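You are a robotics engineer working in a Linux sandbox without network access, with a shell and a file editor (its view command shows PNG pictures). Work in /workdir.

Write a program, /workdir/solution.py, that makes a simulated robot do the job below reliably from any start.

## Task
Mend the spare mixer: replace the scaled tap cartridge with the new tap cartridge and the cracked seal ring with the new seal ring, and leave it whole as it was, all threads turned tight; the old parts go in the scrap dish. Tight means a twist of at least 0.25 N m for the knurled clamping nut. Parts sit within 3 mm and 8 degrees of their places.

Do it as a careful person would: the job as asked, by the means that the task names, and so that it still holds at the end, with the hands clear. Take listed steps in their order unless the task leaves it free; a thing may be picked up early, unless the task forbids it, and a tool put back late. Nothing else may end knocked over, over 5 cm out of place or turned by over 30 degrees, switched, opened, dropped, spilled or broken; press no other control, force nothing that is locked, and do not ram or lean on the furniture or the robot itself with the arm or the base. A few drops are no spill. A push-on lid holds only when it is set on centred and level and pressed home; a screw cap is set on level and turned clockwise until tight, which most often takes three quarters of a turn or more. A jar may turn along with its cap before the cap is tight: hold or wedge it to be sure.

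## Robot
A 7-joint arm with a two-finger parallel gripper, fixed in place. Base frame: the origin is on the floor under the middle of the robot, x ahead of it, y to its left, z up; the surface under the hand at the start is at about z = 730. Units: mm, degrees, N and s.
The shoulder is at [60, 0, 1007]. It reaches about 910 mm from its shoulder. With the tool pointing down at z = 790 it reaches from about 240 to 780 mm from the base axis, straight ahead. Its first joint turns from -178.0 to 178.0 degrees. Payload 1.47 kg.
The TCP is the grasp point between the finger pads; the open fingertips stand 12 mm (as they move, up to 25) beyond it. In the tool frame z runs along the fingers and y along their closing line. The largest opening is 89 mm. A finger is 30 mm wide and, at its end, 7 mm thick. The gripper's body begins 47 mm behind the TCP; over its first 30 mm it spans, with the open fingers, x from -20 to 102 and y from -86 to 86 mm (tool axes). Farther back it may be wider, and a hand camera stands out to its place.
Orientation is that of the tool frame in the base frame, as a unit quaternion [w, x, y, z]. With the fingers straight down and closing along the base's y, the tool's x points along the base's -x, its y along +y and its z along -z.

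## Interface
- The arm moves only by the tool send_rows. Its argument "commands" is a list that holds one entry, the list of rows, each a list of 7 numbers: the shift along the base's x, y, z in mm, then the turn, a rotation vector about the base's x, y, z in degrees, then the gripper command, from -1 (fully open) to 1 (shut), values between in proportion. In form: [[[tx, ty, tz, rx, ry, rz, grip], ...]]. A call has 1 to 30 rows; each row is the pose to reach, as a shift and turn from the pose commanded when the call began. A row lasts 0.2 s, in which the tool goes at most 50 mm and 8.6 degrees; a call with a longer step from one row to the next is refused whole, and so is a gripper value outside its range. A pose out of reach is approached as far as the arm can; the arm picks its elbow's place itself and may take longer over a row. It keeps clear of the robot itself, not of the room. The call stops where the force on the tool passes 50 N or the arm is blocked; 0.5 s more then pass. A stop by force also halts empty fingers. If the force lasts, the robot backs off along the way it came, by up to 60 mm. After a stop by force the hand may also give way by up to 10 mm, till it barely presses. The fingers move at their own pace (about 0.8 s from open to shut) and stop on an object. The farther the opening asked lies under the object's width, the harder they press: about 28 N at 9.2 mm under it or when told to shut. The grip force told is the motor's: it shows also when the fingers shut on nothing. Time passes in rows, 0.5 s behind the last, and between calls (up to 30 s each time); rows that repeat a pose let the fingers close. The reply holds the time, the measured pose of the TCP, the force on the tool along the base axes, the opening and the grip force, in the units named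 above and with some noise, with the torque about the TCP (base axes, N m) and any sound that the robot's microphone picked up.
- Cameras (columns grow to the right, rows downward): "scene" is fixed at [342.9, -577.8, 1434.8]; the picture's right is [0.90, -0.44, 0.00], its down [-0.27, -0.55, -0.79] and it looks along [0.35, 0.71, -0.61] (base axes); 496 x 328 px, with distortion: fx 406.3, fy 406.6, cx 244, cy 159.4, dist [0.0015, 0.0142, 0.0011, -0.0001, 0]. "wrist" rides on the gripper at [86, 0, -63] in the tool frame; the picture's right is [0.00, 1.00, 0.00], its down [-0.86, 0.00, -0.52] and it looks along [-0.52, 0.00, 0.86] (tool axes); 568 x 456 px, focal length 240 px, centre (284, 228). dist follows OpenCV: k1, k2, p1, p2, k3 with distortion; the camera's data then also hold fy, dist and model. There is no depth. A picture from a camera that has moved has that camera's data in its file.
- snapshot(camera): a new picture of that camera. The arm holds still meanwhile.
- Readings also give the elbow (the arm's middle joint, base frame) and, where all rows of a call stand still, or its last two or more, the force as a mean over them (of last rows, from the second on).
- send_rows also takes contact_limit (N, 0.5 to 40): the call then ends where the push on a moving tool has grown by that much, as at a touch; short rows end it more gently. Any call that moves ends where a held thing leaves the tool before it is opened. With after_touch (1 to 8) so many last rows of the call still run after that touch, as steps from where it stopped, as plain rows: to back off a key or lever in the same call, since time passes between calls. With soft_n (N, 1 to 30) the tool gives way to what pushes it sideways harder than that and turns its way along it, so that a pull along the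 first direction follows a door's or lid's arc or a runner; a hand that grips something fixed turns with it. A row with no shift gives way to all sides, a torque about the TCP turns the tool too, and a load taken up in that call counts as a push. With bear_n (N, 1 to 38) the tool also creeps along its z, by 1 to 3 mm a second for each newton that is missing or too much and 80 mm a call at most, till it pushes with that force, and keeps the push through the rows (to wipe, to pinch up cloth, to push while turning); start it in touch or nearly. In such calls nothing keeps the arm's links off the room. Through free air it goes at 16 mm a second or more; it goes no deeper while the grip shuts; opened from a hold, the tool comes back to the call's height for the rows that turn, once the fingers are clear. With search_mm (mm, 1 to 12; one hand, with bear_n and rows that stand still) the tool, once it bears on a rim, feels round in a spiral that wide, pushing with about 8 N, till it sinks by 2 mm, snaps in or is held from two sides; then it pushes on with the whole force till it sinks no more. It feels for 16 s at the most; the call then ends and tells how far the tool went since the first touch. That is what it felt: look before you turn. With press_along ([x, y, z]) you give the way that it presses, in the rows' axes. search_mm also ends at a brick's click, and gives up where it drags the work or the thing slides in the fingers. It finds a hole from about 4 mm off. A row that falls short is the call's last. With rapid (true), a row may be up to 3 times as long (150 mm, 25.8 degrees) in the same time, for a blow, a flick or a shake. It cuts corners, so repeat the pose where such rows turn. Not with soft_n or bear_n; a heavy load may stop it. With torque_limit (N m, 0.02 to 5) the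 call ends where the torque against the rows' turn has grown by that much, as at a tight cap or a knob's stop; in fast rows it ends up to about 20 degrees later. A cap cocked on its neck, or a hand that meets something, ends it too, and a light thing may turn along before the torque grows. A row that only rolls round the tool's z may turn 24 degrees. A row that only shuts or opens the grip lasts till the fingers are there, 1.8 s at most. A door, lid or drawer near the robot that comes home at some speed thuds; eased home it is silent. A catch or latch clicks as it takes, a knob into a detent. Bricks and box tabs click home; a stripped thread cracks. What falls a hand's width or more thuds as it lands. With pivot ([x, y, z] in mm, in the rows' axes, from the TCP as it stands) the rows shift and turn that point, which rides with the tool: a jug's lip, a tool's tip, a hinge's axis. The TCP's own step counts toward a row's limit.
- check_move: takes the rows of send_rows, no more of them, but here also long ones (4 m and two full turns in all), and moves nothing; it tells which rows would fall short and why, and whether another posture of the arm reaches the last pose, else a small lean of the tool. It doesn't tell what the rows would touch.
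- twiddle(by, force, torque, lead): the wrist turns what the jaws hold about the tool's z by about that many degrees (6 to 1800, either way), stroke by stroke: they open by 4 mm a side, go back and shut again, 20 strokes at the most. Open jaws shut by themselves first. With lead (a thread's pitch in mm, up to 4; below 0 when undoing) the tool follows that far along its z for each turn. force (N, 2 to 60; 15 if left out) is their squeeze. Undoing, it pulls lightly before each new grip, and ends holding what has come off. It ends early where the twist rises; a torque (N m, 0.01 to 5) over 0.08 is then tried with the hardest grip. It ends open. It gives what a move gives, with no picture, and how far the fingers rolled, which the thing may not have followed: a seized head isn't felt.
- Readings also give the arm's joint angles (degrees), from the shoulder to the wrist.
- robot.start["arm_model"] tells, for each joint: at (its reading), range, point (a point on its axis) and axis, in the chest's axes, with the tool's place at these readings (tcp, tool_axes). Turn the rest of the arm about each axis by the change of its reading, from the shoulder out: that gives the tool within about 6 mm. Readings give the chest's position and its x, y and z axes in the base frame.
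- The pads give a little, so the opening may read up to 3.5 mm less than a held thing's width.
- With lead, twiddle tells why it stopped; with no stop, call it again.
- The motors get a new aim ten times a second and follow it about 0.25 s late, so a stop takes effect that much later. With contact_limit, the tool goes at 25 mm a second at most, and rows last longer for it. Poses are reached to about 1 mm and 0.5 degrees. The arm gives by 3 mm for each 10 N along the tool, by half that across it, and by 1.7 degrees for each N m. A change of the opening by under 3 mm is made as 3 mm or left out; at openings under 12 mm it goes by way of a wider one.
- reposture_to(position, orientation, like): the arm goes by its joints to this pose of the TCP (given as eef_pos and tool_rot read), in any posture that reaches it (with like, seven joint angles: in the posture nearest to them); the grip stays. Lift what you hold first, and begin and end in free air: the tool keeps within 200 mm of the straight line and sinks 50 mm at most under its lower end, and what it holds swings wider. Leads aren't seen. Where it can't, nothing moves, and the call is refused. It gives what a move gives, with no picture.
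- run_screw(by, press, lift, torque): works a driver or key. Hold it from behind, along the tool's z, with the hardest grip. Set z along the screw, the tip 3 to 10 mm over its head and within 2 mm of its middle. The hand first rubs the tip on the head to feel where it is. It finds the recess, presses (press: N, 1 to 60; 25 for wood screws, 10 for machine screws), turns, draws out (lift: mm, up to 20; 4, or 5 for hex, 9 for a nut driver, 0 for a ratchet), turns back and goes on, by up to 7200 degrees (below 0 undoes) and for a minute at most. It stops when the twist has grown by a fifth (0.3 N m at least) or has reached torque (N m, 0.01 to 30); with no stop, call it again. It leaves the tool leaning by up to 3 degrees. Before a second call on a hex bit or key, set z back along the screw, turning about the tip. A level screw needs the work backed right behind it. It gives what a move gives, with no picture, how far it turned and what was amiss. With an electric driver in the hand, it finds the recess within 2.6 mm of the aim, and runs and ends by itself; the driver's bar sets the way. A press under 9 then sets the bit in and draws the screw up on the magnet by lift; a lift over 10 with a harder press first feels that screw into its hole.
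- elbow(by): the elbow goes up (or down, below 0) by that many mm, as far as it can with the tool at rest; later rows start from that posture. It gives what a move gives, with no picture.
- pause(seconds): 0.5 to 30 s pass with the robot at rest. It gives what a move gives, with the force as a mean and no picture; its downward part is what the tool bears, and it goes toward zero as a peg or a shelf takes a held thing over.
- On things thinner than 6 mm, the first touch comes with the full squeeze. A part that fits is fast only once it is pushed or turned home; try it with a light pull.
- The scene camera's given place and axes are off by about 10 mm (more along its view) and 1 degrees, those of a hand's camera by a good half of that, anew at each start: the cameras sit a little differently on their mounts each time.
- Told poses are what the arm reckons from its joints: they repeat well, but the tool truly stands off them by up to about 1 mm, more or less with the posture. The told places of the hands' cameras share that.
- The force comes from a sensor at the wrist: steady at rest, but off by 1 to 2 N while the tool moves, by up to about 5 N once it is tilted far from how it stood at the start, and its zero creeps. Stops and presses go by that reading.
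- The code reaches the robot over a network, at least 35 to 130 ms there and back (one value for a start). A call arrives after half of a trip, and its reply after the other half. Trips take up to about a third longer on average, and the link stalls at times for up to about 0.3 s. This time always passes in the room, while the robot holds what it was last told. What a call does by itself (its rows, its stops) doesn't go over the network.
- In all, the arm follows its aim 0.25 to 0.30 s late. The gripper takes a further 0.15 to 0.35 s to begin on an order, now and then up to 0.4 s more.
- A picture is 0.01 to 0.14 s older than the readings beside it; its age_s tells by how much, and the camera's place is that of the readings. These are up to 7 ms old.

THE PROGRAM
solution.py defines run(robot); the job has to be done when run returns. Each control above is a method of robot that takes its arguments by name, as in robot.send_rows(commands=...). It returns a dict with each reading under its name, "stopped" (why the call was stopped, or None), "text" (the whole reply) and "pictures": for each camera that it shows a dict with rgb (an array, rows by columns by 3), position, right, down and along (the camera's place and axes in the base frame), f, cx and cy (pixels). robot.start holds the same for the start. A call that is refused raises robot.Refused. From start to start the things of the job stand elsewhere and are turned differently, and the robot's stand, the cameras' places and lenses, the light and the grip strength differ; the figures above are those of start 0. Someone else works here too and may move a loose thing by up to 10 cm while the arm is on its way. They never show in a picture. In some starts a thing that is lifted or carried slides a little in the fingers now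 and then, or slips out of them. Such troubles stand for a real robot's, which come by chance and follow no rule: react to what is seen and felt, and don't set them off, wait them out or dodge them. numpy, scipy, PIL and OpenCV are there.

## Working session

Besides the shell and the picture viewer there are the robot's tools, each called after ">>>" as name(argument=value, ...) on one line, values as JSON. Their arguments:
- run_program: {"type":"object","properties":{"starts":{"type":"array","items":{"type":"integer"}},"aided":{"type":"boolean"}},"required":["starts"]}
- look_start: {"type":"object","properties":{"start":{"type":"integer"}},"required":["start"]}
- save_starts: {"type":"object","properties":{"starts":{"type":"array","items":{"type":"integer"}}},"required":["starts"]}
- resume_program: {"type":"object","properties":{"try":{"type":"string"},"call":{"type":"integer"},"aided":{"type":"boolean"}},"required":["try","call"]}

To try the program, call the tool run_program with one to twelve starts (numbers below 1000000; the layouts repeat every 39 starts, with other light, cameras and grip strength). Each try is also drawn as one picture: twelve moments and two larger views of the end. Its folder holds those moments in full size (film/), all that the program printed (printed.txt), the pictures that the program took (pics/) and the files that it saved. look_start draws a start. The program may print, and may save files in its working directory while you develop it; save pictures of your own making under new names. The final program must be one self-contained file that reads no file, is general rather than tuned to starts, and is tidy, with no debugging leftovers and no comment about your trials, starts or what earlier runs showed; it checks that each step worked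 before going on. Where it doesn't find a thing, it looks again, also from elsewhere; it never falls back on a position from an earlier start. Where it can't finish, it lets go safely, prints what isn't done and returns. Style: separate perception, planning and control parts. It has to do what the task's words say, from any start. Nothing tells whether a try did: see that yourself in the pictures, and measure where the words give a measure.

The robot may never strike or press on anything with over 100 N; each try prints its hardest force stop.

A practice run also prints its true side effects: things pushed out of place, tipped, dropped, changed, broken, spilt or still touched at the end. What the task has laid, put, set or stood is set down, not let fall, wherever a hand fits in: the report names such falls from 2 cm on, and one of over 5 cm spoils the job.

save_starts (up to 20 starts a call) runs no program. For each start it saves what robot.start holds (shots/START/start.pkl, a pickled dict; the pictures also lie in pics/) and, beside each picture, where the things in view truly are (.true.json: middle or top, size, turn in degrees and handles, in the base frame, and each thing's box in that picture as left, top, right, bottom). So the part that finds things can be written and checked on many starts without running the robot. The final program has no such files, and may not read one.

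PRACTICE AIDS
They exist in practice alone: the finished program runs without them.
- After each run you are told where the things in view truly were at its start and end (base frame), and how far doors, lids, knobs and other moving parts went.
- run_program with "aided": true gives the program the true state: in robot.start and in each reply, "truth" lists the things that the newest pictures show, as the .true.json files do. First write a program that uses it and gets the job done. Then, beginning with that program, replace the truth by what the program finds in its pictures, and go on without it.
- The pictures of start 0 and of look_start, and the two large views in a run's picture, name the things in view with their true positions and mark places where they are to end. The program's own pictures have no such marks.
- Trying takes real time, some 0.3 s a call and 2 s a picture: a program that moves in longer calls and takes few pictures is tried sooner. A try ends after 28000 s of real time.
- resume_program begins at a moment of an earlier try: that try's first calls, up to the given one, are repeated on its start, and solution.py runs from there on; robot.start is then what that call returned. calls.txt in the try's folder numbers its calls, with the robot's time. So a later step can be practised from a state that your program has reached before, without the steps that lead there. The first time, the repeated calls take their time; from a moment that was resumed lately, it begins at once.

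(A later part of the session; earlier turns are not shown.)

```bash
cd /workdir && cat src/3_perception.py
```

```text
# =====================================================================================
# Perception
# =====================================================================================

ON_TABLE = (4, 4, 0, 0, 0, 5)
ON_AXIS = (0.7, 0.7, 3, 0.5, 0.5, 4)
HANGING = (2, 2, 0.1, 0.5, 0.5, 0)
IN_HAND = (1, 0.2, 1, 0.2, 3, 2)
LIKELY, SURE, PLAIN = 0.2, 0.25, 0.4

Sighting = namedtuple("Sighting", "pose score")


def ramp(values, low, high):
    return ((values - low) / (high - low)).clip(0, 1)


def slopes_of(image):
    smooth = cv2.GaussianBlur(image, (0, 0), 0.8)
    return [np.atleast_3d(cv2.Sobel(smooth, cv2.CV_32F, *order, scale=0.125))
            for order in ((1, 0), (0, 1))]


def bearing_of(across, down, faint):
    """The edges' direction as a doubled angle, of length one where they are far from faint."""
    peak = cv2.dilate((across ** 2 + down ** 2).sum(axis=2), np.ones((3, 3), np.uint8))
    double = np.dstack([(across ** 2 - down ** 2).sum(axis=2), 2 * (across * down).sum(axis=2)])
    return double / (peak + faint ** 2)[..., None]


def read_at(image, pixels):
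    """The picture's values at an array of pixels, interpolated."""
    flat = pixels.reshape(-1, 2)
    padded = np.zeros(((len(flat) // 1024 + 1) * 1024, 2), np.float32)
    padded[:len(flat)] = flat
    values = cv2.remap(image, padded.reshape(-1, 1024, 2), None, cv2.INTER_LINEAR)
    return values.reshape(len(padded), -1)[:len(flat)].reshape(pixels.shape[:-1] + image.shape[2:])


class View:
    """A picture with its camera's pose, prepared for finding edges and colours."""

    def __init__(self, picture, camera, hand, table_colour):
        """The hand lists the shapes, with their poses, that come along with the camera."""
        self.camera, self.hand = camera, hand
        self.focal, self.centre = picture["f"], np.array([picture["cx"], picture["cy"]])
        rgb = np.asarray(picture["rgb"]).astype(np.float32)
        self.size = np.array(rgb.shape[1::-1])
        scaled = rgb / np.float32(table_colour * np.median(rgb.mean(axis=2)) / table_colour.mean())
        red, green, blue = cv2.split(scaled)
        self.slopes = slopes_of(cv2.merge([(red + green + blue) / 3, 0.9 * (blue - red),
                                           0.9 * (green - (red + blue) / 2)]))
        energy = sum(slope ** 2 for slope in self.slopes).sum(axis=2)
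        self.faint = 3.0 * float(np.sqrt(np.percentile(energy, 30)))
        red, green, blue = cv2.split(np.log(cv2.GaussianBlur(scaled, (0, 0), 0.7) + 0.07))
        self.light, self.blueness, self.redness = (red + green + blue) / 3, blue - red, red - green
        self.fields = {}

    @property
    def eye(self):
        return self.camera[:3, 3]

    def project(self, points):
        local = (points - self.eye) @ self.camera[:3, :3]
        return self.centre + self.focal * local[..., :2] / np.maximum(local[..., 2:], 1.0)

    def shows(self, points, margin=4):
        pixels = self.project(points)
        ahead = (points - self.eye) @ self.camera[:3, 2] > 20
        return ahead & ((pixels > margin) & (pixels < self.size - 1 - margin)).all(axis=-1)

    def on_plane(self, pixels, z):
        """The points at this height that the pixels show."""
        rays = np.c_[(pixels - self.centre) / self.focal, np.ones(len(pixels))] @ self.camera[:3, :3].T
        return self.eye + rays * (z - self.eye[2]) / np.minimum(rays[:, 2:], -1e-3)

    def pixel_size(self, point):
        return np.linalg.norm(point - self.eye) / self.focal

    def paint(self, colour):
        """How much each pixel looks like this colour, from 0 to 1; shadows do not count."""
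        if colour not in self.fields:
            self.fields[colour] = self.measure(colour)
        return self.fields[colour]

    def measure(self, colour):
        if colour == "blue":
            return ramp(self.blueness, 0.3, 0.6)
        if colour == "red":
            return ramp(self.redness, 0.4, 0.75)
        if colour == "brass":
            return ramp(-self.blueness, 0.25, 0.55) * (1 - self.paint("red"))
        if colour == "grey":
            return ramp(cv2.GaussianBlur(self.blueness, (0, 0), 1.0), 0.05, 0.13)
        if colour == "dark":
            surround = cv2.morphologyEx(self.light, cv2.MORPH_CLOSE, np.ones((25, 25), np.uint8))
            return ramp(surround - self.light, 0.2, 0.7) * (1 - self.paint("blue"))
        if colour == "plain":
            return np.maximum(self.paint("grey"), self.paint("dark")) * (1 - self.paint("blue"))
        tint = [cv2.GaussianBlur(part, (0, 0), 2.0) for part in (self.blueness, self.redness)]
        return 1 - ramp(np.hypot(*tint), 0.06, 0.11)

    def spots(self, colour, z, others):
        """The points at this height that show the colour, but for those behind the others."""
        points = self.on_plane(2 * np.argwhere(self.paint(colour)[::2, ::2] > 0.5)[:, ::-1], z)
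        points = points[np.hypot(points[:, 0], points[:, 1]) < 1200]
        return points[~hidden_by([*self.hand, *others], points, self.eye)]

    def outline(self, shape, pose, others, spacing=3.0):
        """A shape's edge points in this picture (in the shape's frame) and their normals."""
        step = spacing * self.pixel_size(pose[:3, 3])
        nearby = [other for other in self.hand if other[0] is not shape]
        points, tangents = visible_edges(shape, pose, self.eye, step, [*nearby, *others])
        shown = self.shows(apply(pose, points))
        points, tangents = points[shown], tangents[shown]
        along = unit(self.project(apply(pose, points + 0.2 * tangents))
                     - self.project(apply(pose, points)))
        return points, along[:, ::-1] * (1, -1)

    def agreement(self, pixels, normals, blur):
        """How well the picture's edges run as the given ones do, from -1 to 1 for each pixel."""
        if blur not in self.fields:
            field = bearing_of(*self.slopes, self.faint)
            self.fields[blur] = cv2.GaussianBlur(field, (0, 0), blur).astype(np.float32)
        double = np.c_[normals[:, 0] ** 2 - normals[:, 1] ** 2, 2 * normals[:, 0] * normals[:, 1]]
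        return (read_at(self.fields[blur], pixels) * double).sum(axis=-1)

    def nearest_edges(self, pixels, normals, reach):
        """How far along each normal the likeliest edge lies, and how sure that edge is."""
        offsets = np.arange(-reach - 0.5, reach + 0.51, 0.5)
        spots = pixels[:, None] + offsets[:, None] * normals[:, None]
        side = normals[:, None, ::-1] * (1, -1)
        slope = sum(read_at(part, spots + aside * side) * normals[:, None, axis, None]
                    for axis, part in enumerate(self.slopes) for aside in (-1.0, 0.0, 1.0))
        strength = np.linalg.norm(slope, axis=2) / 3
        before, here, after = strength[:, :-2], strength[:, 1:-1], strength[:, 2:]
        merit = np.sqrt(here) * np.exp(-0.5 * (offsets[1:-1] / reach) ** 2)
        merit *= (here >= before) & (here > after)
        best = np.arange(len(pixels)), merit.argmax(axis=1)
        before, here, after = before[best], here[best], after[best]
        fine = 0.25 * (after - before) / np.maximum(2 * here - before - after, 1e-9)
        sure = here ** 2 / (here ** 2 + self.faint ** 2) * (merit[best] > 0)
        return offsets[1:-1][best[1]] + fine.clip(-0.5, 0.5), sure


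class Camera:
    """The hand's camera: makes views of its pictures and learns how it sits on the hand."""

    def __init__(self, picture, tool):
        """It starts from a picture in which the table lies under the hand."""
        told = shift(np.asarray(picture["position"]))
        axes = np.column_stack([picture[axis] for axis in ("right", "down", "along")])
        told[:3, :3] = Rotation.from_matrix(axes).as_matrix()
        self.mount = inverse(tool) @ told
        rgb = np.asarray(picture["rgb"])
        rows, columns = rgb.shape[:2]
        patch = rgb[rows // 4:rows // 2, columns // 3:2 * columns // 3]
        self.table_colour = np.median(cv2.blur(patch.astype(np.float32), (5, 5)), axis=(0, 1))

    def view(self, picture, tool, opening, load=()):
        hand = [(blind_shape(opening), tool),
                *((thing.shape, tool @ hold) for thing, hold in load)]
        return View(picture, tool @ self.mount, hand, self.table_colour)

    def calibrate(self, shape, guess, views):
        """Fit a fixed shape and the camera's mount at once, and give the shape's pose."""
        pose, correction = fit(shape, guess, views, (8, 8, 0, 0, 0, 4), (), guess, (8, 8, 8, 1, 1, 1))
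        self.mount = self.mount @ correction
        return pose


def grid(reach, step):
    """Level shifts that cover a square."""
    steps = spread_over(-reach, reach, step)
    return np.array([(x, y, 0.0) for x in steps for y in steps])


def best_slide(view, pixels, normals, reach):
    """The shift of an outline, within so many pixels, that lays it best on the picture's edges."""
    slides = grid(reach, 1.0)[:, :2]
    score = view.agreement(pixels + slides[:, None], normals, 1.2).mean(axis=1)
    return slides[(score * (1 - 0.15 * (slides ** 2).sum(axis=1) / reach ** 2)).argmax()]


def nudged(pose, change):
    return pose @ shift(change[:3]) @ turn(change[3:])


def fit(shape, guess, views, spread, others, frame, mount=None):
    """Lay a shape's edges on the pictures, and give its pose and a correction of the cameras.

    Spread is how far the guess may be off along and about the axes of the frame.  With such a
    spread for the mount, the views' cameras are corrected as well.
    """
    prior = 1.0 / np.maximum(np.r_[spread, np.zeros(6) if mount is None else mount], 1e-5) ** 2
    cameras = [view.camera for view in views]
    state, pose = np.zeros(12), guess
    for stage, reach in enumerate((4.0, 3.0, 2.5, 2.0, 1.5)):
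        sliding = mount is not None and stage == 0
        matches = []
        for view in views:
            points, normals = view.outline(shape, pose, others)
            if len(points) >= 6:
                pixels = view.project(apply(pose, points))
                pixels += best_slide(view, pixels, normals, 16) if sliding else 0
                offsets, sure = view.nearest_edges(pixels, normals, reach)
                matches.append((view, points, normals, (pixels * normals).sum(axis=1) + offsets, sure))
        if not matches:
            break
        for width in (30.0, 4.0, 2.0) if sliding else (0.6 * reach,) * 3:
            rows, misses, weights = (np.concatenate(part) for part in zip(
                *(linearise(nudged(frame, state[:6]), pose, *match) for match in matches)))
            weights = weights / (1 + (misses / width) ** 2) ** 2
            normal = rows.T @ (rows * weights[:, None])
            state -= np.linalg.solve(normal + np.diag(prior), rows.T @ (weights * misses) + prior * state)
            pose = nudged(frame, state[:6]) @ inverse(frame) @ guess
            if mount is not None:
                for view, camera in zip(views, cameras):
                    view.camera = nudged(camera, state[6:])
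    return pose, nudged(np.eye(4), state[6:])


def linearise(frame, pose, view, points, normals, targets, sure):
    """How far the edge points miss their edges, and how that changes with shape and camera."""
    world = apply(pose, points)
    local = apply(inverse(view.camera), world)
    pull = np.c_[normals, -(normals * local[:, :2]).sum(axis=1) / local[:, 2]] * view.focal / local[:, 2:]
    framed = pull @ view.camera[:3, :3].T @ frame[:3, :3]
    rows = np.c_[framed, np.radians(np.cross(apply(inverse(frame), world), framed)),
                 -pull, -np.radians(np.cross(local, pull))]
    return rows, (view.project(world) * normals).sum(axis=1) - targets, sure


def filling(thing, pose, views, others, shifts=np.zeros((1, 3))):
    """How much of the thing's face shows its colour, for each of the shifts."""
    total, count = np.full(len(shifts), 0.5), 1
    for view in views if len(thing.face) else ():
        points = apply(pose, thing.face)
        points = points[view.shows(points) & ~hidden_by([(thing.shape, pose), *view.hand, *others], points, view.eye)]
        total += read_at(view.paint(thing.colour), view.project(points + shifts[:, None])).sum(axis=1)
        count += len(points)
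    return total / count


def likeness(thing, pose, views, others, shifts=np.zeros((1, 3)), blur=0.5, spacing=3.0):
    """How well the pictures show the thing at this pose, for each of the shifts: 1 at best."""
    total, count = np.zeros(len(shifts)), 0
    for view in views:
        points, normals = view.outline(thing.shape, pose, others, spacing)
        pixels = view.project(apply(pose, points) + shifts[:, None])
        total += view.agreement(pixels, normals, blur).sum(axis=1)
        count += len(points)
    return total / (count + 50 / spacing) * ramp(filling(thing, pose, views, others, shifts), 0.1, 0.5)


def fitted_poses(thing, guesses, shifts, spread, views, others, axes=np.eye(4)):
    """Slide each guess to where it is likeliest and fit the best few; give their likenesses and poses."""
    slid, fitted = [], []
    for guess in guesses:
        scores = likeness(thing, guess, views, others, shifts, 1.2, max(4.0, thing.radius / 20))
        slid.append(Sighting(shift(shifts[scores.argmax()]) @ guess, scores.max()))
    for guess, _ in sorted(slid, key=lambda seen: -seen.score)[:5]:
        frame = shift(apply(guess, thing.centre) - axes[:3, 3]) @ axes
        pose, _ = fit(thing.shape, guess, views, spread, others, frame)
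        fitted.append(Sighting(pose, likeness(thing, pose, views, others)[0]))
    return fitted


def best_of(sightings):
    return max(sightings, key=lambda seen: seen.score, default=Sighting(None, -1.0))


def pose_on_table(thing, guesses, reach, views, world):
    """The best sighting of a thing that lies within this reach of one of the guesses."""
    size = min((view.pixel_size(guess[:3, 3]) for view in views for guess in guesses), default=1.0)
    shifts = grid(reach, max(1.5 * size, reach / 20))
    return best_of(seen for seen in fitted_poses(thing, guesses, shifts, ON_TABLE, views, world.around(thing))
                   if thing is world.card or world.has_room(thing, seen.pose))


def patches(points, size):
    """The middles of the largest clusters among points on the table."""
    cell = 5.0
    edges = np.arange(-1200, 1201, cell)
    counts = np.histogram2d(points[:, 0], points[:, 1], (edges, edges))[0]
    density = cv2.GaussianBlur(counts, (0, 0), 0.6 * size / cell)
    peaks = np.argwhere((density == cv2.dilate(density, np.ones((5, 5), np.uint8))) & (density > 0.01))
    peaks = peaks[np.argsort(-density[tuple(peaks.T)])][:8]
    return [np.r_[edges[peak] + cell / 2, TABLE] for peak in peaks]


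def search_table(thing, views, world):
    """Look for a thing wherever the pictures show its colour; give its pose and likeness."""
    others = world.around(thing)
    spots = np.vstack([view.spots(thing.colour, TABLE + min(thing.centre[2], 25), others) for view in views])
    size = min(thing.radius, 55)
    poses = [upright(*place[:2], TABLE if thing is world.dish else world.floor_at(place), yaw)
             for place in patches(spots[world.within_table(spots) > 10], size) for yaw in thing.yaws]
    return pose_on_table(thing, poses, size, views, world)


def locate(thing, views, world):
    """The pose of a loose thing: where it is thought to be, or else anywhere; None if it does not show."""
    near = best_of([])
    if thing.pose is not None:
        guesses = [thing.pose @ turn(0, 0, yaw) for yaw in thing.yaws if abs(wrap(yaw)) <= 45]
        near = pose_on_table(thing, guesses, 8, views, world)
    far = near if near.score >= PLAIN else search_table(thing, views, world)
    if far.score >= max(SURE, near.score + 0.08):
        return far.pose
    return near.pose if near.score >= LIKELY else None


def held_pose(part, tool, hold, view, others):
    """A sighting of a held part: as it was taken, unless it has plainly slid in the fingers."""
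    guesses = [tool @ turned_about(hold, (0, 0, 15), (0, tilt, 0)) for tilt in range(-30, 31, 5)]
    shifts = grid(12, 0.8)[:, (0, 2, 1)] @ tool[:3, :3].T
    slid = best_of(fitted_poses(part, guesses, shifts, IN_HAND, [view], others, tool))
    kept = likeness(part, tool @ hold, [view], others, grid(0.7, 0.7) @ view.camera[:3, :3].T).max()
    return slid if slid.score > max(SURE, kept + 0.12) else Sighting(tool @ hold, kept)


def search_card(views, world):
    """Look for the card, which faces the robot from somewhere behind the mixer."""
    mixer = world.mixer.pose[:3, 3]
    ahead = upright(*mixer, heading(mixer))
    poses = [ahead @ upright(130, aside, 0, yaw) for aside in (-200, 0, 200) for yaw in range(-45, 46, 4)]
    return pose_on_table(world.card, poses, 110, views, world)


def table_rim(views):
    """The table's outline, as the lines of the hull round what is seen of it."""
    corners = []
    for view in views:
        bare = cv2.erode((view.paint("table") > 0.5).astype(np.uint8), np.ones((5, 5), np.uint8))
        outlines = cv2.findContours(bare, cv2.RETR_EXTERNAL, cv2.CHAIN_APPROX_NONE)[0]
        if outlines:
            corners.append(view.on_plane(max(outlines, key=cv2.contourArea)[:, 0], TABLE)[:, :2])
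    return ConvexHull(np.vstack(corners)).equations


def rib_sighting(pose, view, others):
    """The pale rib on a blue cartridge, about where this pose has it; None if the view does not face it."""
    rib, sightings = heading(-pose[:3, 1]), []
    for yaw in range(-15, 16, 3) if abs(wrap(rib - heading(view.eye - pose[:3, 3]))) < 47 else ():
        points = np.array([pose[:3, 3] + radius * level(rib + yaw + aside) + UP * z
                           for aside, radius in ((-20, 17.3), (0, 19.0), (20, 17.3)) for z in (29, 32, 35, 37)])
        if not view.shows(points).all() or hidden_by([*view.hand, *others], points, view.eye).any():
            return None
        one, middle, other = read_at(view.blueness, view.project(points)).reshape(3, -1).mean(axis=1)
        sightings.append(Sighting(pose @ turn(0, 0, yaw), min(one, other) - middle))
    return best_of(sightings) if sightings else None


def bare_neck(mixer, views):
    """How much of the mixer's brass neck shows where the ring belongs, from 0 to 1."""
    shares = []
    for view in views:
        towards = heading(view.eye - mixer.pose[:3, 3])
        points = np.array([mixer.pose[:3, 3] + 20 * level(towards + aside) + UP * z
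                           for aside in range(-40, 41, 10) for z in (105, 107, 109)])
        points = points[view.shows(points) & ~hidden_by(view.hand, points, view.eye)]
        shares.append(read_at(view.paint("brass"), view.project(points)))
    return float(np.mean(np.concatenate(shares)))


def is_hooked(ring, cartridge):
    """Whether the ring is caught somewhere up the cartridge."""
    if ring.pose is None:
        return False
    middle = apply(inverse(cartridge.pose), ring.middle)
    return np.hypot(*middle[:2]) < 15 and middle[2] > 22


def hanging_pose(cartridge, direction, tilt):
    """A ring that is hooked over a cartridge's shoulder and hangs down in this direction."""
    offset, height = np.interp(tilt, (0, 31), (8, 4)), np.interp(tilt, (0, 15, 35), (42, 38, 30))
    return (shift(cartridge[:3, 3]) @ turn(0, 0, direction) @ shift(offset, 0, height)
            @ turn(0, tilt, 0) @ shift(0, 0, -4))


def ring_on(cartridge, ring, lowest, views, others):
    """The best sighting of a ring on a cartridge: hanging, or flat and so far over its underside."""
    guesses = [hanging_pose(cartridge, direction, tilt)
               for direction in range(0, 360, 15) for tilt in (3, 18, 33)]
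    guesses += [shift(cartridge[:3, 3] + UP * z) for z in (lowest, 26) if z < 20 or lowest]
    return best_of(fitted_poses(ring, guesses, grid(2, 1), HANGING, views, others))
```

```bash
cd /workdir && cat src/4_planning.py src/5_control.py
```

```text
# =====================================================================================
# Planning
# =====================================================================================

DOWN = np.diag([-1.0, 1.0, -1.0, 1.0])
SHOULDER_AT = np.array([60.0, 0.0, 1007.0])
UPPER_ARM, FOREARM, FOREARM_CRANK, WRIST_OFFSET, TOOL_LENGTH = 297.7, 351.2, 12.7, 76.0, 247.0
ROOMY = 15.0
CRUISE_HEIGHT = 80.0

Posture = namedtuple("Posture", "wrist stretch bend roll")


def posture(tool):
    """How the arm stands at a tool pose with its elbow up: the wrist's place, bend and roll."""
    along = tool[:3, 2]
    flange = tool[:3, 3] - TOOL_LENGTH * along - SHOULDER_AT
    outward = forearm = level(heading(flange))
    for _ in range(6):
        aside = unit(forearm - along * (forearm @ along))
        wrist = flange - WRIST_OFFSET * aside
        stretch = float(np.linalg.norm(wrist))
        cosine = (FOREARM ** 2 + stretch ** 2 - UPPER_ARM ** 2) / (2 * FOREARM * stretch)
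        slope = np.arcsin(wrist[2] / stretch) - np.arccos(min(cosine, 1.0)) - np.radians(FOREARM_CRANK)
        forearm = level(heading(wrist)) * np.cos(slope) + UP * np.sin(slope)
    bend = np.degrees(np.arccos(np.clip(forearm @ along, -1, 1))) if aside @ outward > 0 else 0.0
    return Posture(wrist + SHOULDER_AT, stretch, bend, heading((aside @ tool[:3, 0], -aside @ tool[:3, 1])))


def reachable(tool, slack=0.0):
    """Whether the arm takes this pose well inside its limits; slack 1 uses up the margins."""
    arm = posture(tool)
    return (200 < arm.stretch < 638 + 7 * slack and arm.bend > 22 - 10 * slack
            and abs(arm.roll) < 150 + 30 * slack)


def pulled_in(tool):
    """The pose moved towards the robot as far as its reach needs."""
    for _ in range(60):
        if posture(tool).stretch < 637:
            break
        tool = shift(-5 * level(heading(tool[:3, 3] - SHOULDER_AT))) @ tool
    return tool


def lean_and_yaw(tool):
    """A tool's turn as a lean (a level rotation vector) after a yaw from pointing straight down."""
    along = tool[:3, 2]
    lean = unit(np.cross(along, UP)) * np.degrees(np.arccos(np.clip(-along[2], -1, 1)))
    return lean, heading(-(turn(-lean) @ tool)[:3, 0])


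def lean_of(tool):
    return 180 - tilt_of(tool)


def line(start, end, roll=None, step=25.0, turning=8.0):
    """The poses of a straight move; given the wrist's roll, it turns the way that the wrist can."""
    (lean, yaw), (last_lean, last_yaw) = lean_and_yaw(start), lean_and_yaw(end)
    swing = wrap(heading(end[:3, 3] - SHOULDER_AT) - heading(start[:3, 3] - SHOULDER_AT))
    natural = 0.0 if roll is None else roll - posture(end).roll + swing
    twist = natural + wrap(last_yaw - yaw - natural)
    count = max(apart(start, end) / step, (abs(twist) + np.linalg.norm(last_lean - lean)) / turning, 1)
    return [shift(start[:3, 3] + share * (end - start)[:3, 3]) @ turn(lean + share * (last_lean - lean))
            @ turn(0, 0, yaw + share * twist) @ DOWN
            for share in np.linspace(0, 1, int(np.ceil(count)) + 1)[1:]]


def hand_points(opening, load=()):
    """Points all over the hand and its load, each a thing with its pose in the hand."""
    return np.vstack([skin_of(finger_shape(opening), 8), skin_of(palm_shape(opening) + camera_shape(), 15),
                      *(apply(hold, thing.skin) for thing, hold in load)])


def clearance(tools, hand, things):
    """For each tool pose, the room between the things and the hand or the wrist."""
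    points = np.vstack([apply(tool, hand) for tool in tools])
    wrists = np.array([posture(tool).wrist for tool in tools])
    return np.minimum(gaps(points, things, 25).reshape(len(tools), -1).min(axis=1),
                      gaps(wrists, things, 90) - 65)


def lowest(tool, hand):
    return float(apply(tool, hand)[:, 2].min())


def raised(tool, z):
    return pulled_in(shift(0, 0, max(z - tool[2, 3], 0)) @ tool)


def way_out(tool, hand, things):
    """The pose, near this one, from which the hand can go straight up; None if it is shut in."""
    need = min(ROOMY, clearance([tool], hand, things)[0]) - 2
    shifts = [0 * UP, -50 * tool[:3, 2], -100 * tool[:3, 2] if lean_of(tool) > 5 else 0 * UP,
              *(3 * UP + reach * level(angle) for reach in (20, 50, 100) for angle in range(0, 360, 30))]
    best = None, min(need, 2.0)
    for vector in shifts:
        free = shift(vector) @ tool
        path = line(tool, free, step=10) + line(free, raised(free, TABLE + 260), step=15)
        room = clearance(path, hand, things).min()
        if room > best[1] and reachable(free, 1.0):
            if room >= need:
                return free
            best = free, room
    return best[0]


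def route(start, roll, goal, hand, things):
    """The legs of a move that keeps clear of the things: straight if short, else up and over."""
    ends = clearance([start, goal], hand, things)
    direct = line(start, goal, roll, 10)
    if (np.linalg.norm((goal - start)[:2, 3]) < 30 and all(reachable(tool, 1.0) for tool in direct)
            and clearance(direct, hand, things).min() >= min(ROOMY, *ends) - 2
            and min(lowest(tool, hand) for tool in direct) > min(lowest(start, hand), lowest(goal, hand)) - 1):
        return [line(start, goal, roll)]
    out, back = way_out(start, hand, things), way_out(goal, hand, things)
    if out is not None and back is not None:
        for z in np.arange(min(out[2, 3], back[2, 3]), TABLE + 450, 20):
            high, far = raised(out, z), raised(back, z)
            cruise = [high] + line(high, far, roll, 15)
            if (min(lowest(tool, hand) for tool in cruise) >= TABLE + CRUISE_HEIGHT
                    and all(reachable(tool, 1.0) for tool in cruise[1:])
                    and clearance(cruise, hand, things).min() >= ROOMY - 2):
                legs = [(start, out, None), (out, high, None), (high, far, roll), (far, back, None),
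                        (back, goal, None)]
                return [line(*leg) for leg in legs if not np.allclose(leg[0], leg[1], atol=1e-3)]
    raise Trouble("there is no free way for the hand")


def high_lookout(bearing, roll):
    """A pose close to the robot and high over the table, with the wrist at this roll."""
    return shift(380 * level(bearing) + UP * (TABLE + 370)) @ turn(0, 0, bearing - roll - 180) @ DOWN


def low_lookout(tool, hand, things):
    """The pose on the way out from this one where the hand is just above all loose things."""
    out = way_out(tool, hand, things)
    if out is None:
        raise Trouble("there is no free way for the hand")
    return raised(out, out[2, 3] + TABLE + CRUISE_HEIGHT - lowest(out, hand))


def over_stack(tool, load, world):
    """The pose straight over this one at which the load is clear of the mixer."""
    top = max(thing.points[:, 2].max() for thing in world.stack())
    return shift(0, 0, max(0.0, top + 16 - min(lowest(tool @ hold, thing.skin) for thing, hold in load))) @ tool


def hunting_grounds(thing, world):
    """Where to look for a missing thing: places, each with a distance and bearings to look from."""
    mixer = world.mixer.pose[:3, 3]
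    if thing.last_place is not None:
        for bearing in (-70, 70):
            yield np.r_[thing.last_place[:2], TABLE + 20], 250, (bearing,)
    places = mixer + grid(400, 200)
    reach = np.linalg.norm((places - SHOULDER_AT)[:, :2], axis=1)
    places = places[(reach > 300) & (reach < 760) & (world.within_table(places) > 90)]
    for place in sorted(places, key=lambda place: np.linalg.norm(place - mixer)):
        yield place, 280, (-80, 80)


def viewpoint(points, distance, mount, hand, things, cost):
    """The tool pose with the least cost from which the camera sees the points, about so far off."""
    target, options = points.mean(axis=0), []
    others = [(thing.shape, thing.pose) for thing in things]
    for yaw in range(0, 360, 15):
        tool = turn(0, 0, yaw) @ DOWN
        tool = pulled_in(shift(target - apply(tool @ mount, (0, 0, distance))) @ tool)
        for _ in range(12):
            if clearance([tool], hand, things)[0] >= ROOMY:
                break
            tool = raised(tool, tool[2, 3] + 20)
        camera = tool @ mount
        local = apply(inverse(camera), points)
        seen = (np.abs(local[:, :2]) < local[:, 2:] * (1.05, 0.85)).all(axis=1)
        seen &= ~hidden_by([(blind_shape(89), tool), *others], points, camera[:3, 3])
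        if reachable(tool):
            options.append((cost(tool, camera[:3, 3] - target) + 300 * (1 - seen.mean()), yaw, tool))
    if not options:
        raise Trouble("there is no place to look from")
    return min(options)[2]


def hand_on(grip, spin, pitch=0.0):
    """The tool's pose in the frame of a part that it holds."""
    pinch, inset = (grip.tips, 0.0) if pitch == 0 else (grip.pinch, min(grip.pinch - 2.5, 9.0))
    return (turn(0, 0, spin) @ shift(0, grip.aside, pinch) @ turn(0, pitch, 0) @ DOWN
            @ shift(0, 0, inset - fingertip(grip.width)))


def unspun(holding, part):
    """The tool's pose in the frame of a part; a round part's frame is turned to the hand."""
    return turn(0, 0, 90 - heading(holding[:3, 1])) @ holding if part.round else holding


def hold_of(part, grip, tool):
    """The part's pose in the hand once the fingers have drawn it to their middle."""
    hold = inverse(unspun(inverse(part.pose) @ tool, part))
    return shift(0, -grip.aside - apply(hold, (0, 0, grip.pinch))[1], 0) @ hold


def kept_off_floor(tool, grip, floor):
    """The pose moved so that a leaning finger's lower corner stays off the floor."""
    fingers = skin_of(finger_shape(grip.width), 30)
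    if lowest(tool, fingers) < floor + grip.floor:
        tool = tool @ shift(np.sign(tool[2, 0]) * min(13.0, lean_of(tool) / 3), 0, 0)
    return shift(0, 0, max(0.0, floor + grip.floor - lowest(tool, fingers))) @ tool


def backed_off(tool, part, grip):
    """The pose along the tool's axis at which the fingertips are clear of the part."""
    nearest = apply(inverse(tool), part.points)[:, 2].min()
    return tool @ shift(0, 0, min(0.0, nearest - fingertip(grip.opening) - 14))


def strain(tool, room):
    """A cost for a tool pose: little room, lean, and a wrist rolled far."""
    return 2 * max(0.0, 14 - room) + 0.4 * lean_of(tool) + (posture(tool).roll / 60) ** 2


def grasps(part, grip, pitches, world):
    """The tool poses that can take the part as it lies, each with its cost, best first."""
    fixed = world.on_mixer(part)
    floor = world.floor_at(part.middle)
    things = world.known(*world.stack()) if fixed else world.known(part)
    hand, options = hand_points(grip.opening), []
    for spin, pitch in itertools.product(grip.spins, pitches):
        ideal = part.pose @ hand_on(grip, spin, pitch)
        tool = kept_off_floor(ideal, grip, floor)
        entry = backed_off(tool, part, grip)
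        if (lean_of(tool) < 66 and tool[2, 3] - ideal[2, 3] < 8 and lowest(tool, hand) > floor - 1
                and reachable(tool) and reachable(entry, 0.5)):
            room = room_for(line(entry, tool, step=20) + [entry], hand, things, world)
            if room > 4:
                options.append((strain(tool, room), tool))
    return sorted(options, key=lambda option: option[0])


def room_for(tools, hand, things, world):
    """The least clearance at these poses, where the dish's floor counts as a floor."""
    lift = shift(0, 0, 0 if world.within_dish(tools[0][:3, 3]) < -20 else 6)
    return clearance([lift @ tool for tool in tools], hand, things).min()


def transfer(part, goals, world):
    """The best way to take the part and bring it to one of the goals, which come with their costs.

    Gives the grip and the tool pose that takes it, or None.
    """
    best, fitting = (np.inf, None), any(pose[2, 3] > TABLE + 80 for _, pose in goals)
    for rank, grip in enumerate(part.grips):
        for cost, tool in grasps(part, grip, grip.fitting if fitting else grip.moving, world)[:30]:
            cost += 15 * rank
            if cost < best[0]:
                holding = unspun(inverse(part.pose) @ tool, part)
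                extra, goal = best_goal(part, grip, holding, goals, world, best[0] - cost)
                if goal is not None:
                    best = cost + extra - 1, (grip, tool)
    return best[1]


def best_goal(part, grip, holding, goals, world, limit=np.inf):
    """Of the goals, the one that is best reached with the tool so posed in the part's frame."""
    hand, best, tried = hand_points(grip.opening), (limit, None), 0
    for cost, goal in goals:
        tool = goal @ holding
        if cost >= best[0] or tried > 40:
            break
        if (cost + strain(tool, ROOMY) < best[0] and reachable(tool) and reachable(shift(0, 0, 45) @ tool, 0.5)
                and lowest(tool, hand) > world.floor_at(goal[:3, 3]) - 1):
            tried += 1
            things = world.known(part, *(world.stack() if goal[2, 3] > TABLE + 80 else ()))
            room = room_for([tool, tool @ shift(0, 0, -30)], hand, things, world)
            if room > 4 and cost + strain(tool, room) < best[0]:
                best = cost + strain(tool, room), goal
    return best


def free_spots(part, world, rest=np.eye(4)):
    """Poses for the part on the open table, each with its cost, best first."""
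    mixer = world.mixer.pose[:3, 3]
    places = mixer + grid(400, 25)
    reach = np.linalg.norm((places - SHOULDER_AT)[:, :2], axis=1)
    things = world.known(part)
    room = np.minimum(gaps(places + 20 * UP, things, 120), gaps(places + 100 * UP, things, 120))
    costs = 0.1 * np.linalg.norm(places - mixer, axis=1) + 0.4 * (100 - room).clip(0)
    usable = np.flatnonzero((reach > 330) & (reach < 660) & (room > 65) & (world.within_table(places) > 90))
    options = []
    for index in usable[np.argsort(costs[usable])][:25]:
        for yaw in range(0, 360, 30):
            pose = upright(*places[index], yaw) @ rest
            options.append((costs[index] + 0.5 * (70 - gaps(apply(pose, part.skin[::5]), things, 70).min()), pose))
    return sorted(options, key=lambda option: option[0])


def dish_spots(part, world, rest=np.eye(4)):
    """Poses for the part in the dish, each with its cost, best first."""
    options, things = [], world.known(part, world.dish)
    for x, y, yaw in itertools.product(range(-45, 46, 15), range(-24, 25, 12), range(0, 360, 30)):
        pose = world.dish.pose @ upright(x, y, DISH_FLOOR, yaw) @ rest
        points = apply(pose, part.skin[::3])
        inside, room = world.within_dish(points).min(), gaps(points, things, 60).min()
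        if inside > 6 and room > 5:
            options.append((0.4 * (40 - min(inside, 40)) + 0.3 * (60 - room), pose))
    return sorted(options, key=lambda option: option[0])


def turned_round(pose):
    """A round part's goal in all its turns."""
    return [(0.0, pose @ turn(0, 0, yaw)) for yaw in range(0, 360, 15)]


def levelling(ring, cartridge, bottom, things, margin):
    """How to take a hanging ring from outside, level it and lower it round its cartridge.

    Gives the cost and the tool's poses: to come in, to take it, and on the way down to the height
    of its underside at the bottom; or None if that leaves less room than the margin.
    """
    ring = ring @ turn(180, 0, 0) @ shift(0, 0, -8) if ring[2, 2] < 0 else ring
    middle, tilt, axis = apply(ring, (0, 0, 4)), tilt_of(ring), cartridge[:3, 3]
    direction = heading(ring[:3, 2]) if tilt > 10 else heading(middle - axis)
    squared = turn(unit(np.cross(UP, ring[:3, 2])) * tilt) @ turn(0, 0, direction)
    clear = max(middle[2] + 2.5, axis[2] + SHOULDER + 6) if tilt > 10 or middle[2] > axis[2] + SHOULDER else middle[2] + 3
    flat = turn(0, 0, direction)
    stations = [shift(middle) @ squared, shift(middle + 2.5 * UP) @ squared, shift(*middle[:2], clear) @ flat,
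                shift(*axis[:2], clear) @ flat, shift(*axis[:2], bottom + 4) @ flat]
    hand, options = hand_points(ROUND_GRIP.opening), []
    ways = [(spin, 1) for spin in (within(15) if tilt > 10 else ALL_ROUND)]
    for spin, pitch in ways + list(itertools.product((0, 180), (0, 0.5))):
        holding = (turn(0, -pitch * tilt, 0) @ turn(0, 0, spin) @ DOWN
                   @ shift(0, 0, 4 - fingertip(ROUND_GRIP.width)))
        tools = [station @ holding for station in stations]
        tools.insert(0, tools[0] @ shift(0, 0, -45))
        if all(reachable(tool, 1 - margin / 6) for tool in tools):
            room = clearance(tools[:-1] + [shift(0, 0, 10) @ tools[-1]], hand, things).min()
            if room > margin:
                options.append((strain(tools[1], room) + strain(tools[-1], room) + 3 * pitch
                                + 6 * (tilt > 10 and spin % 180 > 0), len(options), tools))
    return (min(options)[0], min(options)[2]) if options else None


def unhooking_spots(cartridge, rider, world):
    """Where to stand a cartridge so that the ring that rides on it can be led down; best first."""
    options, things = [], world.known()
    for extra, spots in ((0, dish_spots(cartridge, world)[:120]), (80, free_spots(cartridge, world)[:48])):
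        for cost, pose in spots:
            plans = list(itertools.takewhile(bool, (
                levelling(pose @ turn(0, 0, swing) @ rider, pose, pose[2, 3] + 1, things, 6) for swing in (-12, 12))))
            if len(plans) == 2:
                options.append((extra + cost + max(plan[0] for plan in plans), pose))
    return sorted(options, key=lambda option: option[0])


def hooking_spots(cartridge, world):
    """Where on a fitted cartridge's shoulder a ring can be laid by its wall; best first.

    The ring lies to one side, which leaves room for the finger that is inside it.
    """
    options, things = [], world.known(cartridge, world.new_ring)
    for side in (0, 90, 180):
        pose = cartridge.pose @ turn(0, 0, side - 90) @ shift(0, 7.3, SHOULDER)
        plan = levelling(hanging_pose(cartridge.pose, heading(pose[:3, 1]), 32), cartridge.pose,
                         world.seat(world.new_ring)[2, 3], things, 6)
        if plan:
            options.append((plan[0], pose))
    return sorted(options, key=lambda option: option[0])


# =====================================================================================
# Control
# =====================================================================================

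class Lost(Trouble):
    """The part left the fingers."""


class Arm:
    """The arm and its gripper, moved by poses.  The aim is the pose that was last commanded."""

    ROWS = 30
    WIDEST = 89.0

    def __init__(self, robot):
        self.robot = robot
        self.note(robot.start)
        self.aim, self.grip = self.tool, -1.0

    def note(self, reply):
        self.tool = shift(np.array(reply["eef_pos"], float))
        self.tool[:3, :3] = Rotation.from_quat(np.roll(reply["tool_rot"], -1)).as_matrix()
        self.width, self.joints = reply["width"], reply["joint angles"]
        self.force = np.array(reply["contact_force"], float)
        self.text, self.stopped = reply["text"], reply["stopped"] or ""

    @property
    def roll(self):
        return self.joints[6]

    def is_at(self, pose, near=1.1):
        return apart(self.tool, pose) < near and np.linalg.norm(turn_between(self.tool, pose)) < near

    def picture(self):
        return self.robot.snapshot(camera="wrist")["pictures"]["wrist"]

    def send(self, rows, **options):
        """Run rows of a shift and a turn, and tell whether they ran to their end."""
        rows = np.array(rows, float)
        self.note(self.robot.send_rows(commands=[[[*row, self.grip] for row in rows.tolist()]], **options))
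        whole = not (self.stopped or "out of reach" in self.text or "bear_n" in options)
        if whole:
            self.aim = shift(self.aim[:3, 3] + rows[-1, :3]) @ turn(rows[-1, 3:]) @ shift(-self.aim[:3, 3]) @ self.aim
        elif "row's line" in self.stopped and np.abs(rows[:, 3:]).max() < 0.01:
            along = unit(rows[-1, :3])
            self.aim = shift(along * (along @ (self.tool - self.aim)[:3, 3])) @ self.aim
        else:
            self.aim = self.tool
        if "left the tool" in self.stopped:
            raise Lost("the part slipped out of the fingers")
        return whole

    def move(self, poses, **options):
        """Go through the poses, and tell whether the last was reached without a stop."""
        while poses:
            rows = [np.r_[(pose - self.aim)[:3, 3], turn_between(self.aim, pose)] for pose in poses[:self.ROWS]]
            rows = list(itertools.takewhile(lambda row: np.linalg.norm(row[3:]) < 160, rows))
            if not self.send(rows, **options):
                return False
            poses = poses[len(rows):]
        return True

    def follow(self, legs):
        """Go along legs through free air, slowing down at their ends."""
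        whole = self.move([pose for leg in legs for pose in leg + 2 * leg[-1:]])
        if "force" in self.stopped or "blocked" in self.stopped:
            raise Trouble("the hand met something on its way")
        if not self.is_at(self.aim):
            self.aim = self.tool
        return whole

    def feel(self, goal, limit, step=1.5):
        """Go straight to the goal but stop at a touch, and tell whether the way was free."""
        return self.move(line(self.aim, goal, step=step), contact_limit=limit)

    def lift(self, height, step=5.0):
        return self.move(line(self.aim, shift(0, 0, height) @ self.aim, step=step))

    def open(self, width):
        grip = float(np.clip(1 - 2 * width / self.WIDEST, -1, 1))
        if grip != self.grip:
            self.grip = grip
            self.send(np.zeros((2, 6)))

    def shut(self):
        self.open(0)

    def spin(self, angle, rise=0.0, step=20.0, **options):
        """Roll an upright tool, anticlockwise from above, and tell whether it went all the way."""
        shares = np.linspace(0, 1, min(self.ROWS, int(abs(angle) / step) + 1) + 1)[1:]
        return self.send([(0, 0, share * rise, 0, 0, share * angle) for share in shares], **options)

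    def search(self, force, width):
        """Bear down on a rim and feel round for the hole."""
        self.send(np.zeros((3, 6)), bear_n=force, search_mm=width, press_along=[0, 0, -1])

    def raise_elbow(self):
        if abs(self.joints[2]) > 25:
            self.note(self.robot.elbow(by=200))
            self.aim = self.aim if self.is_at(self.aim) else self.tool
```

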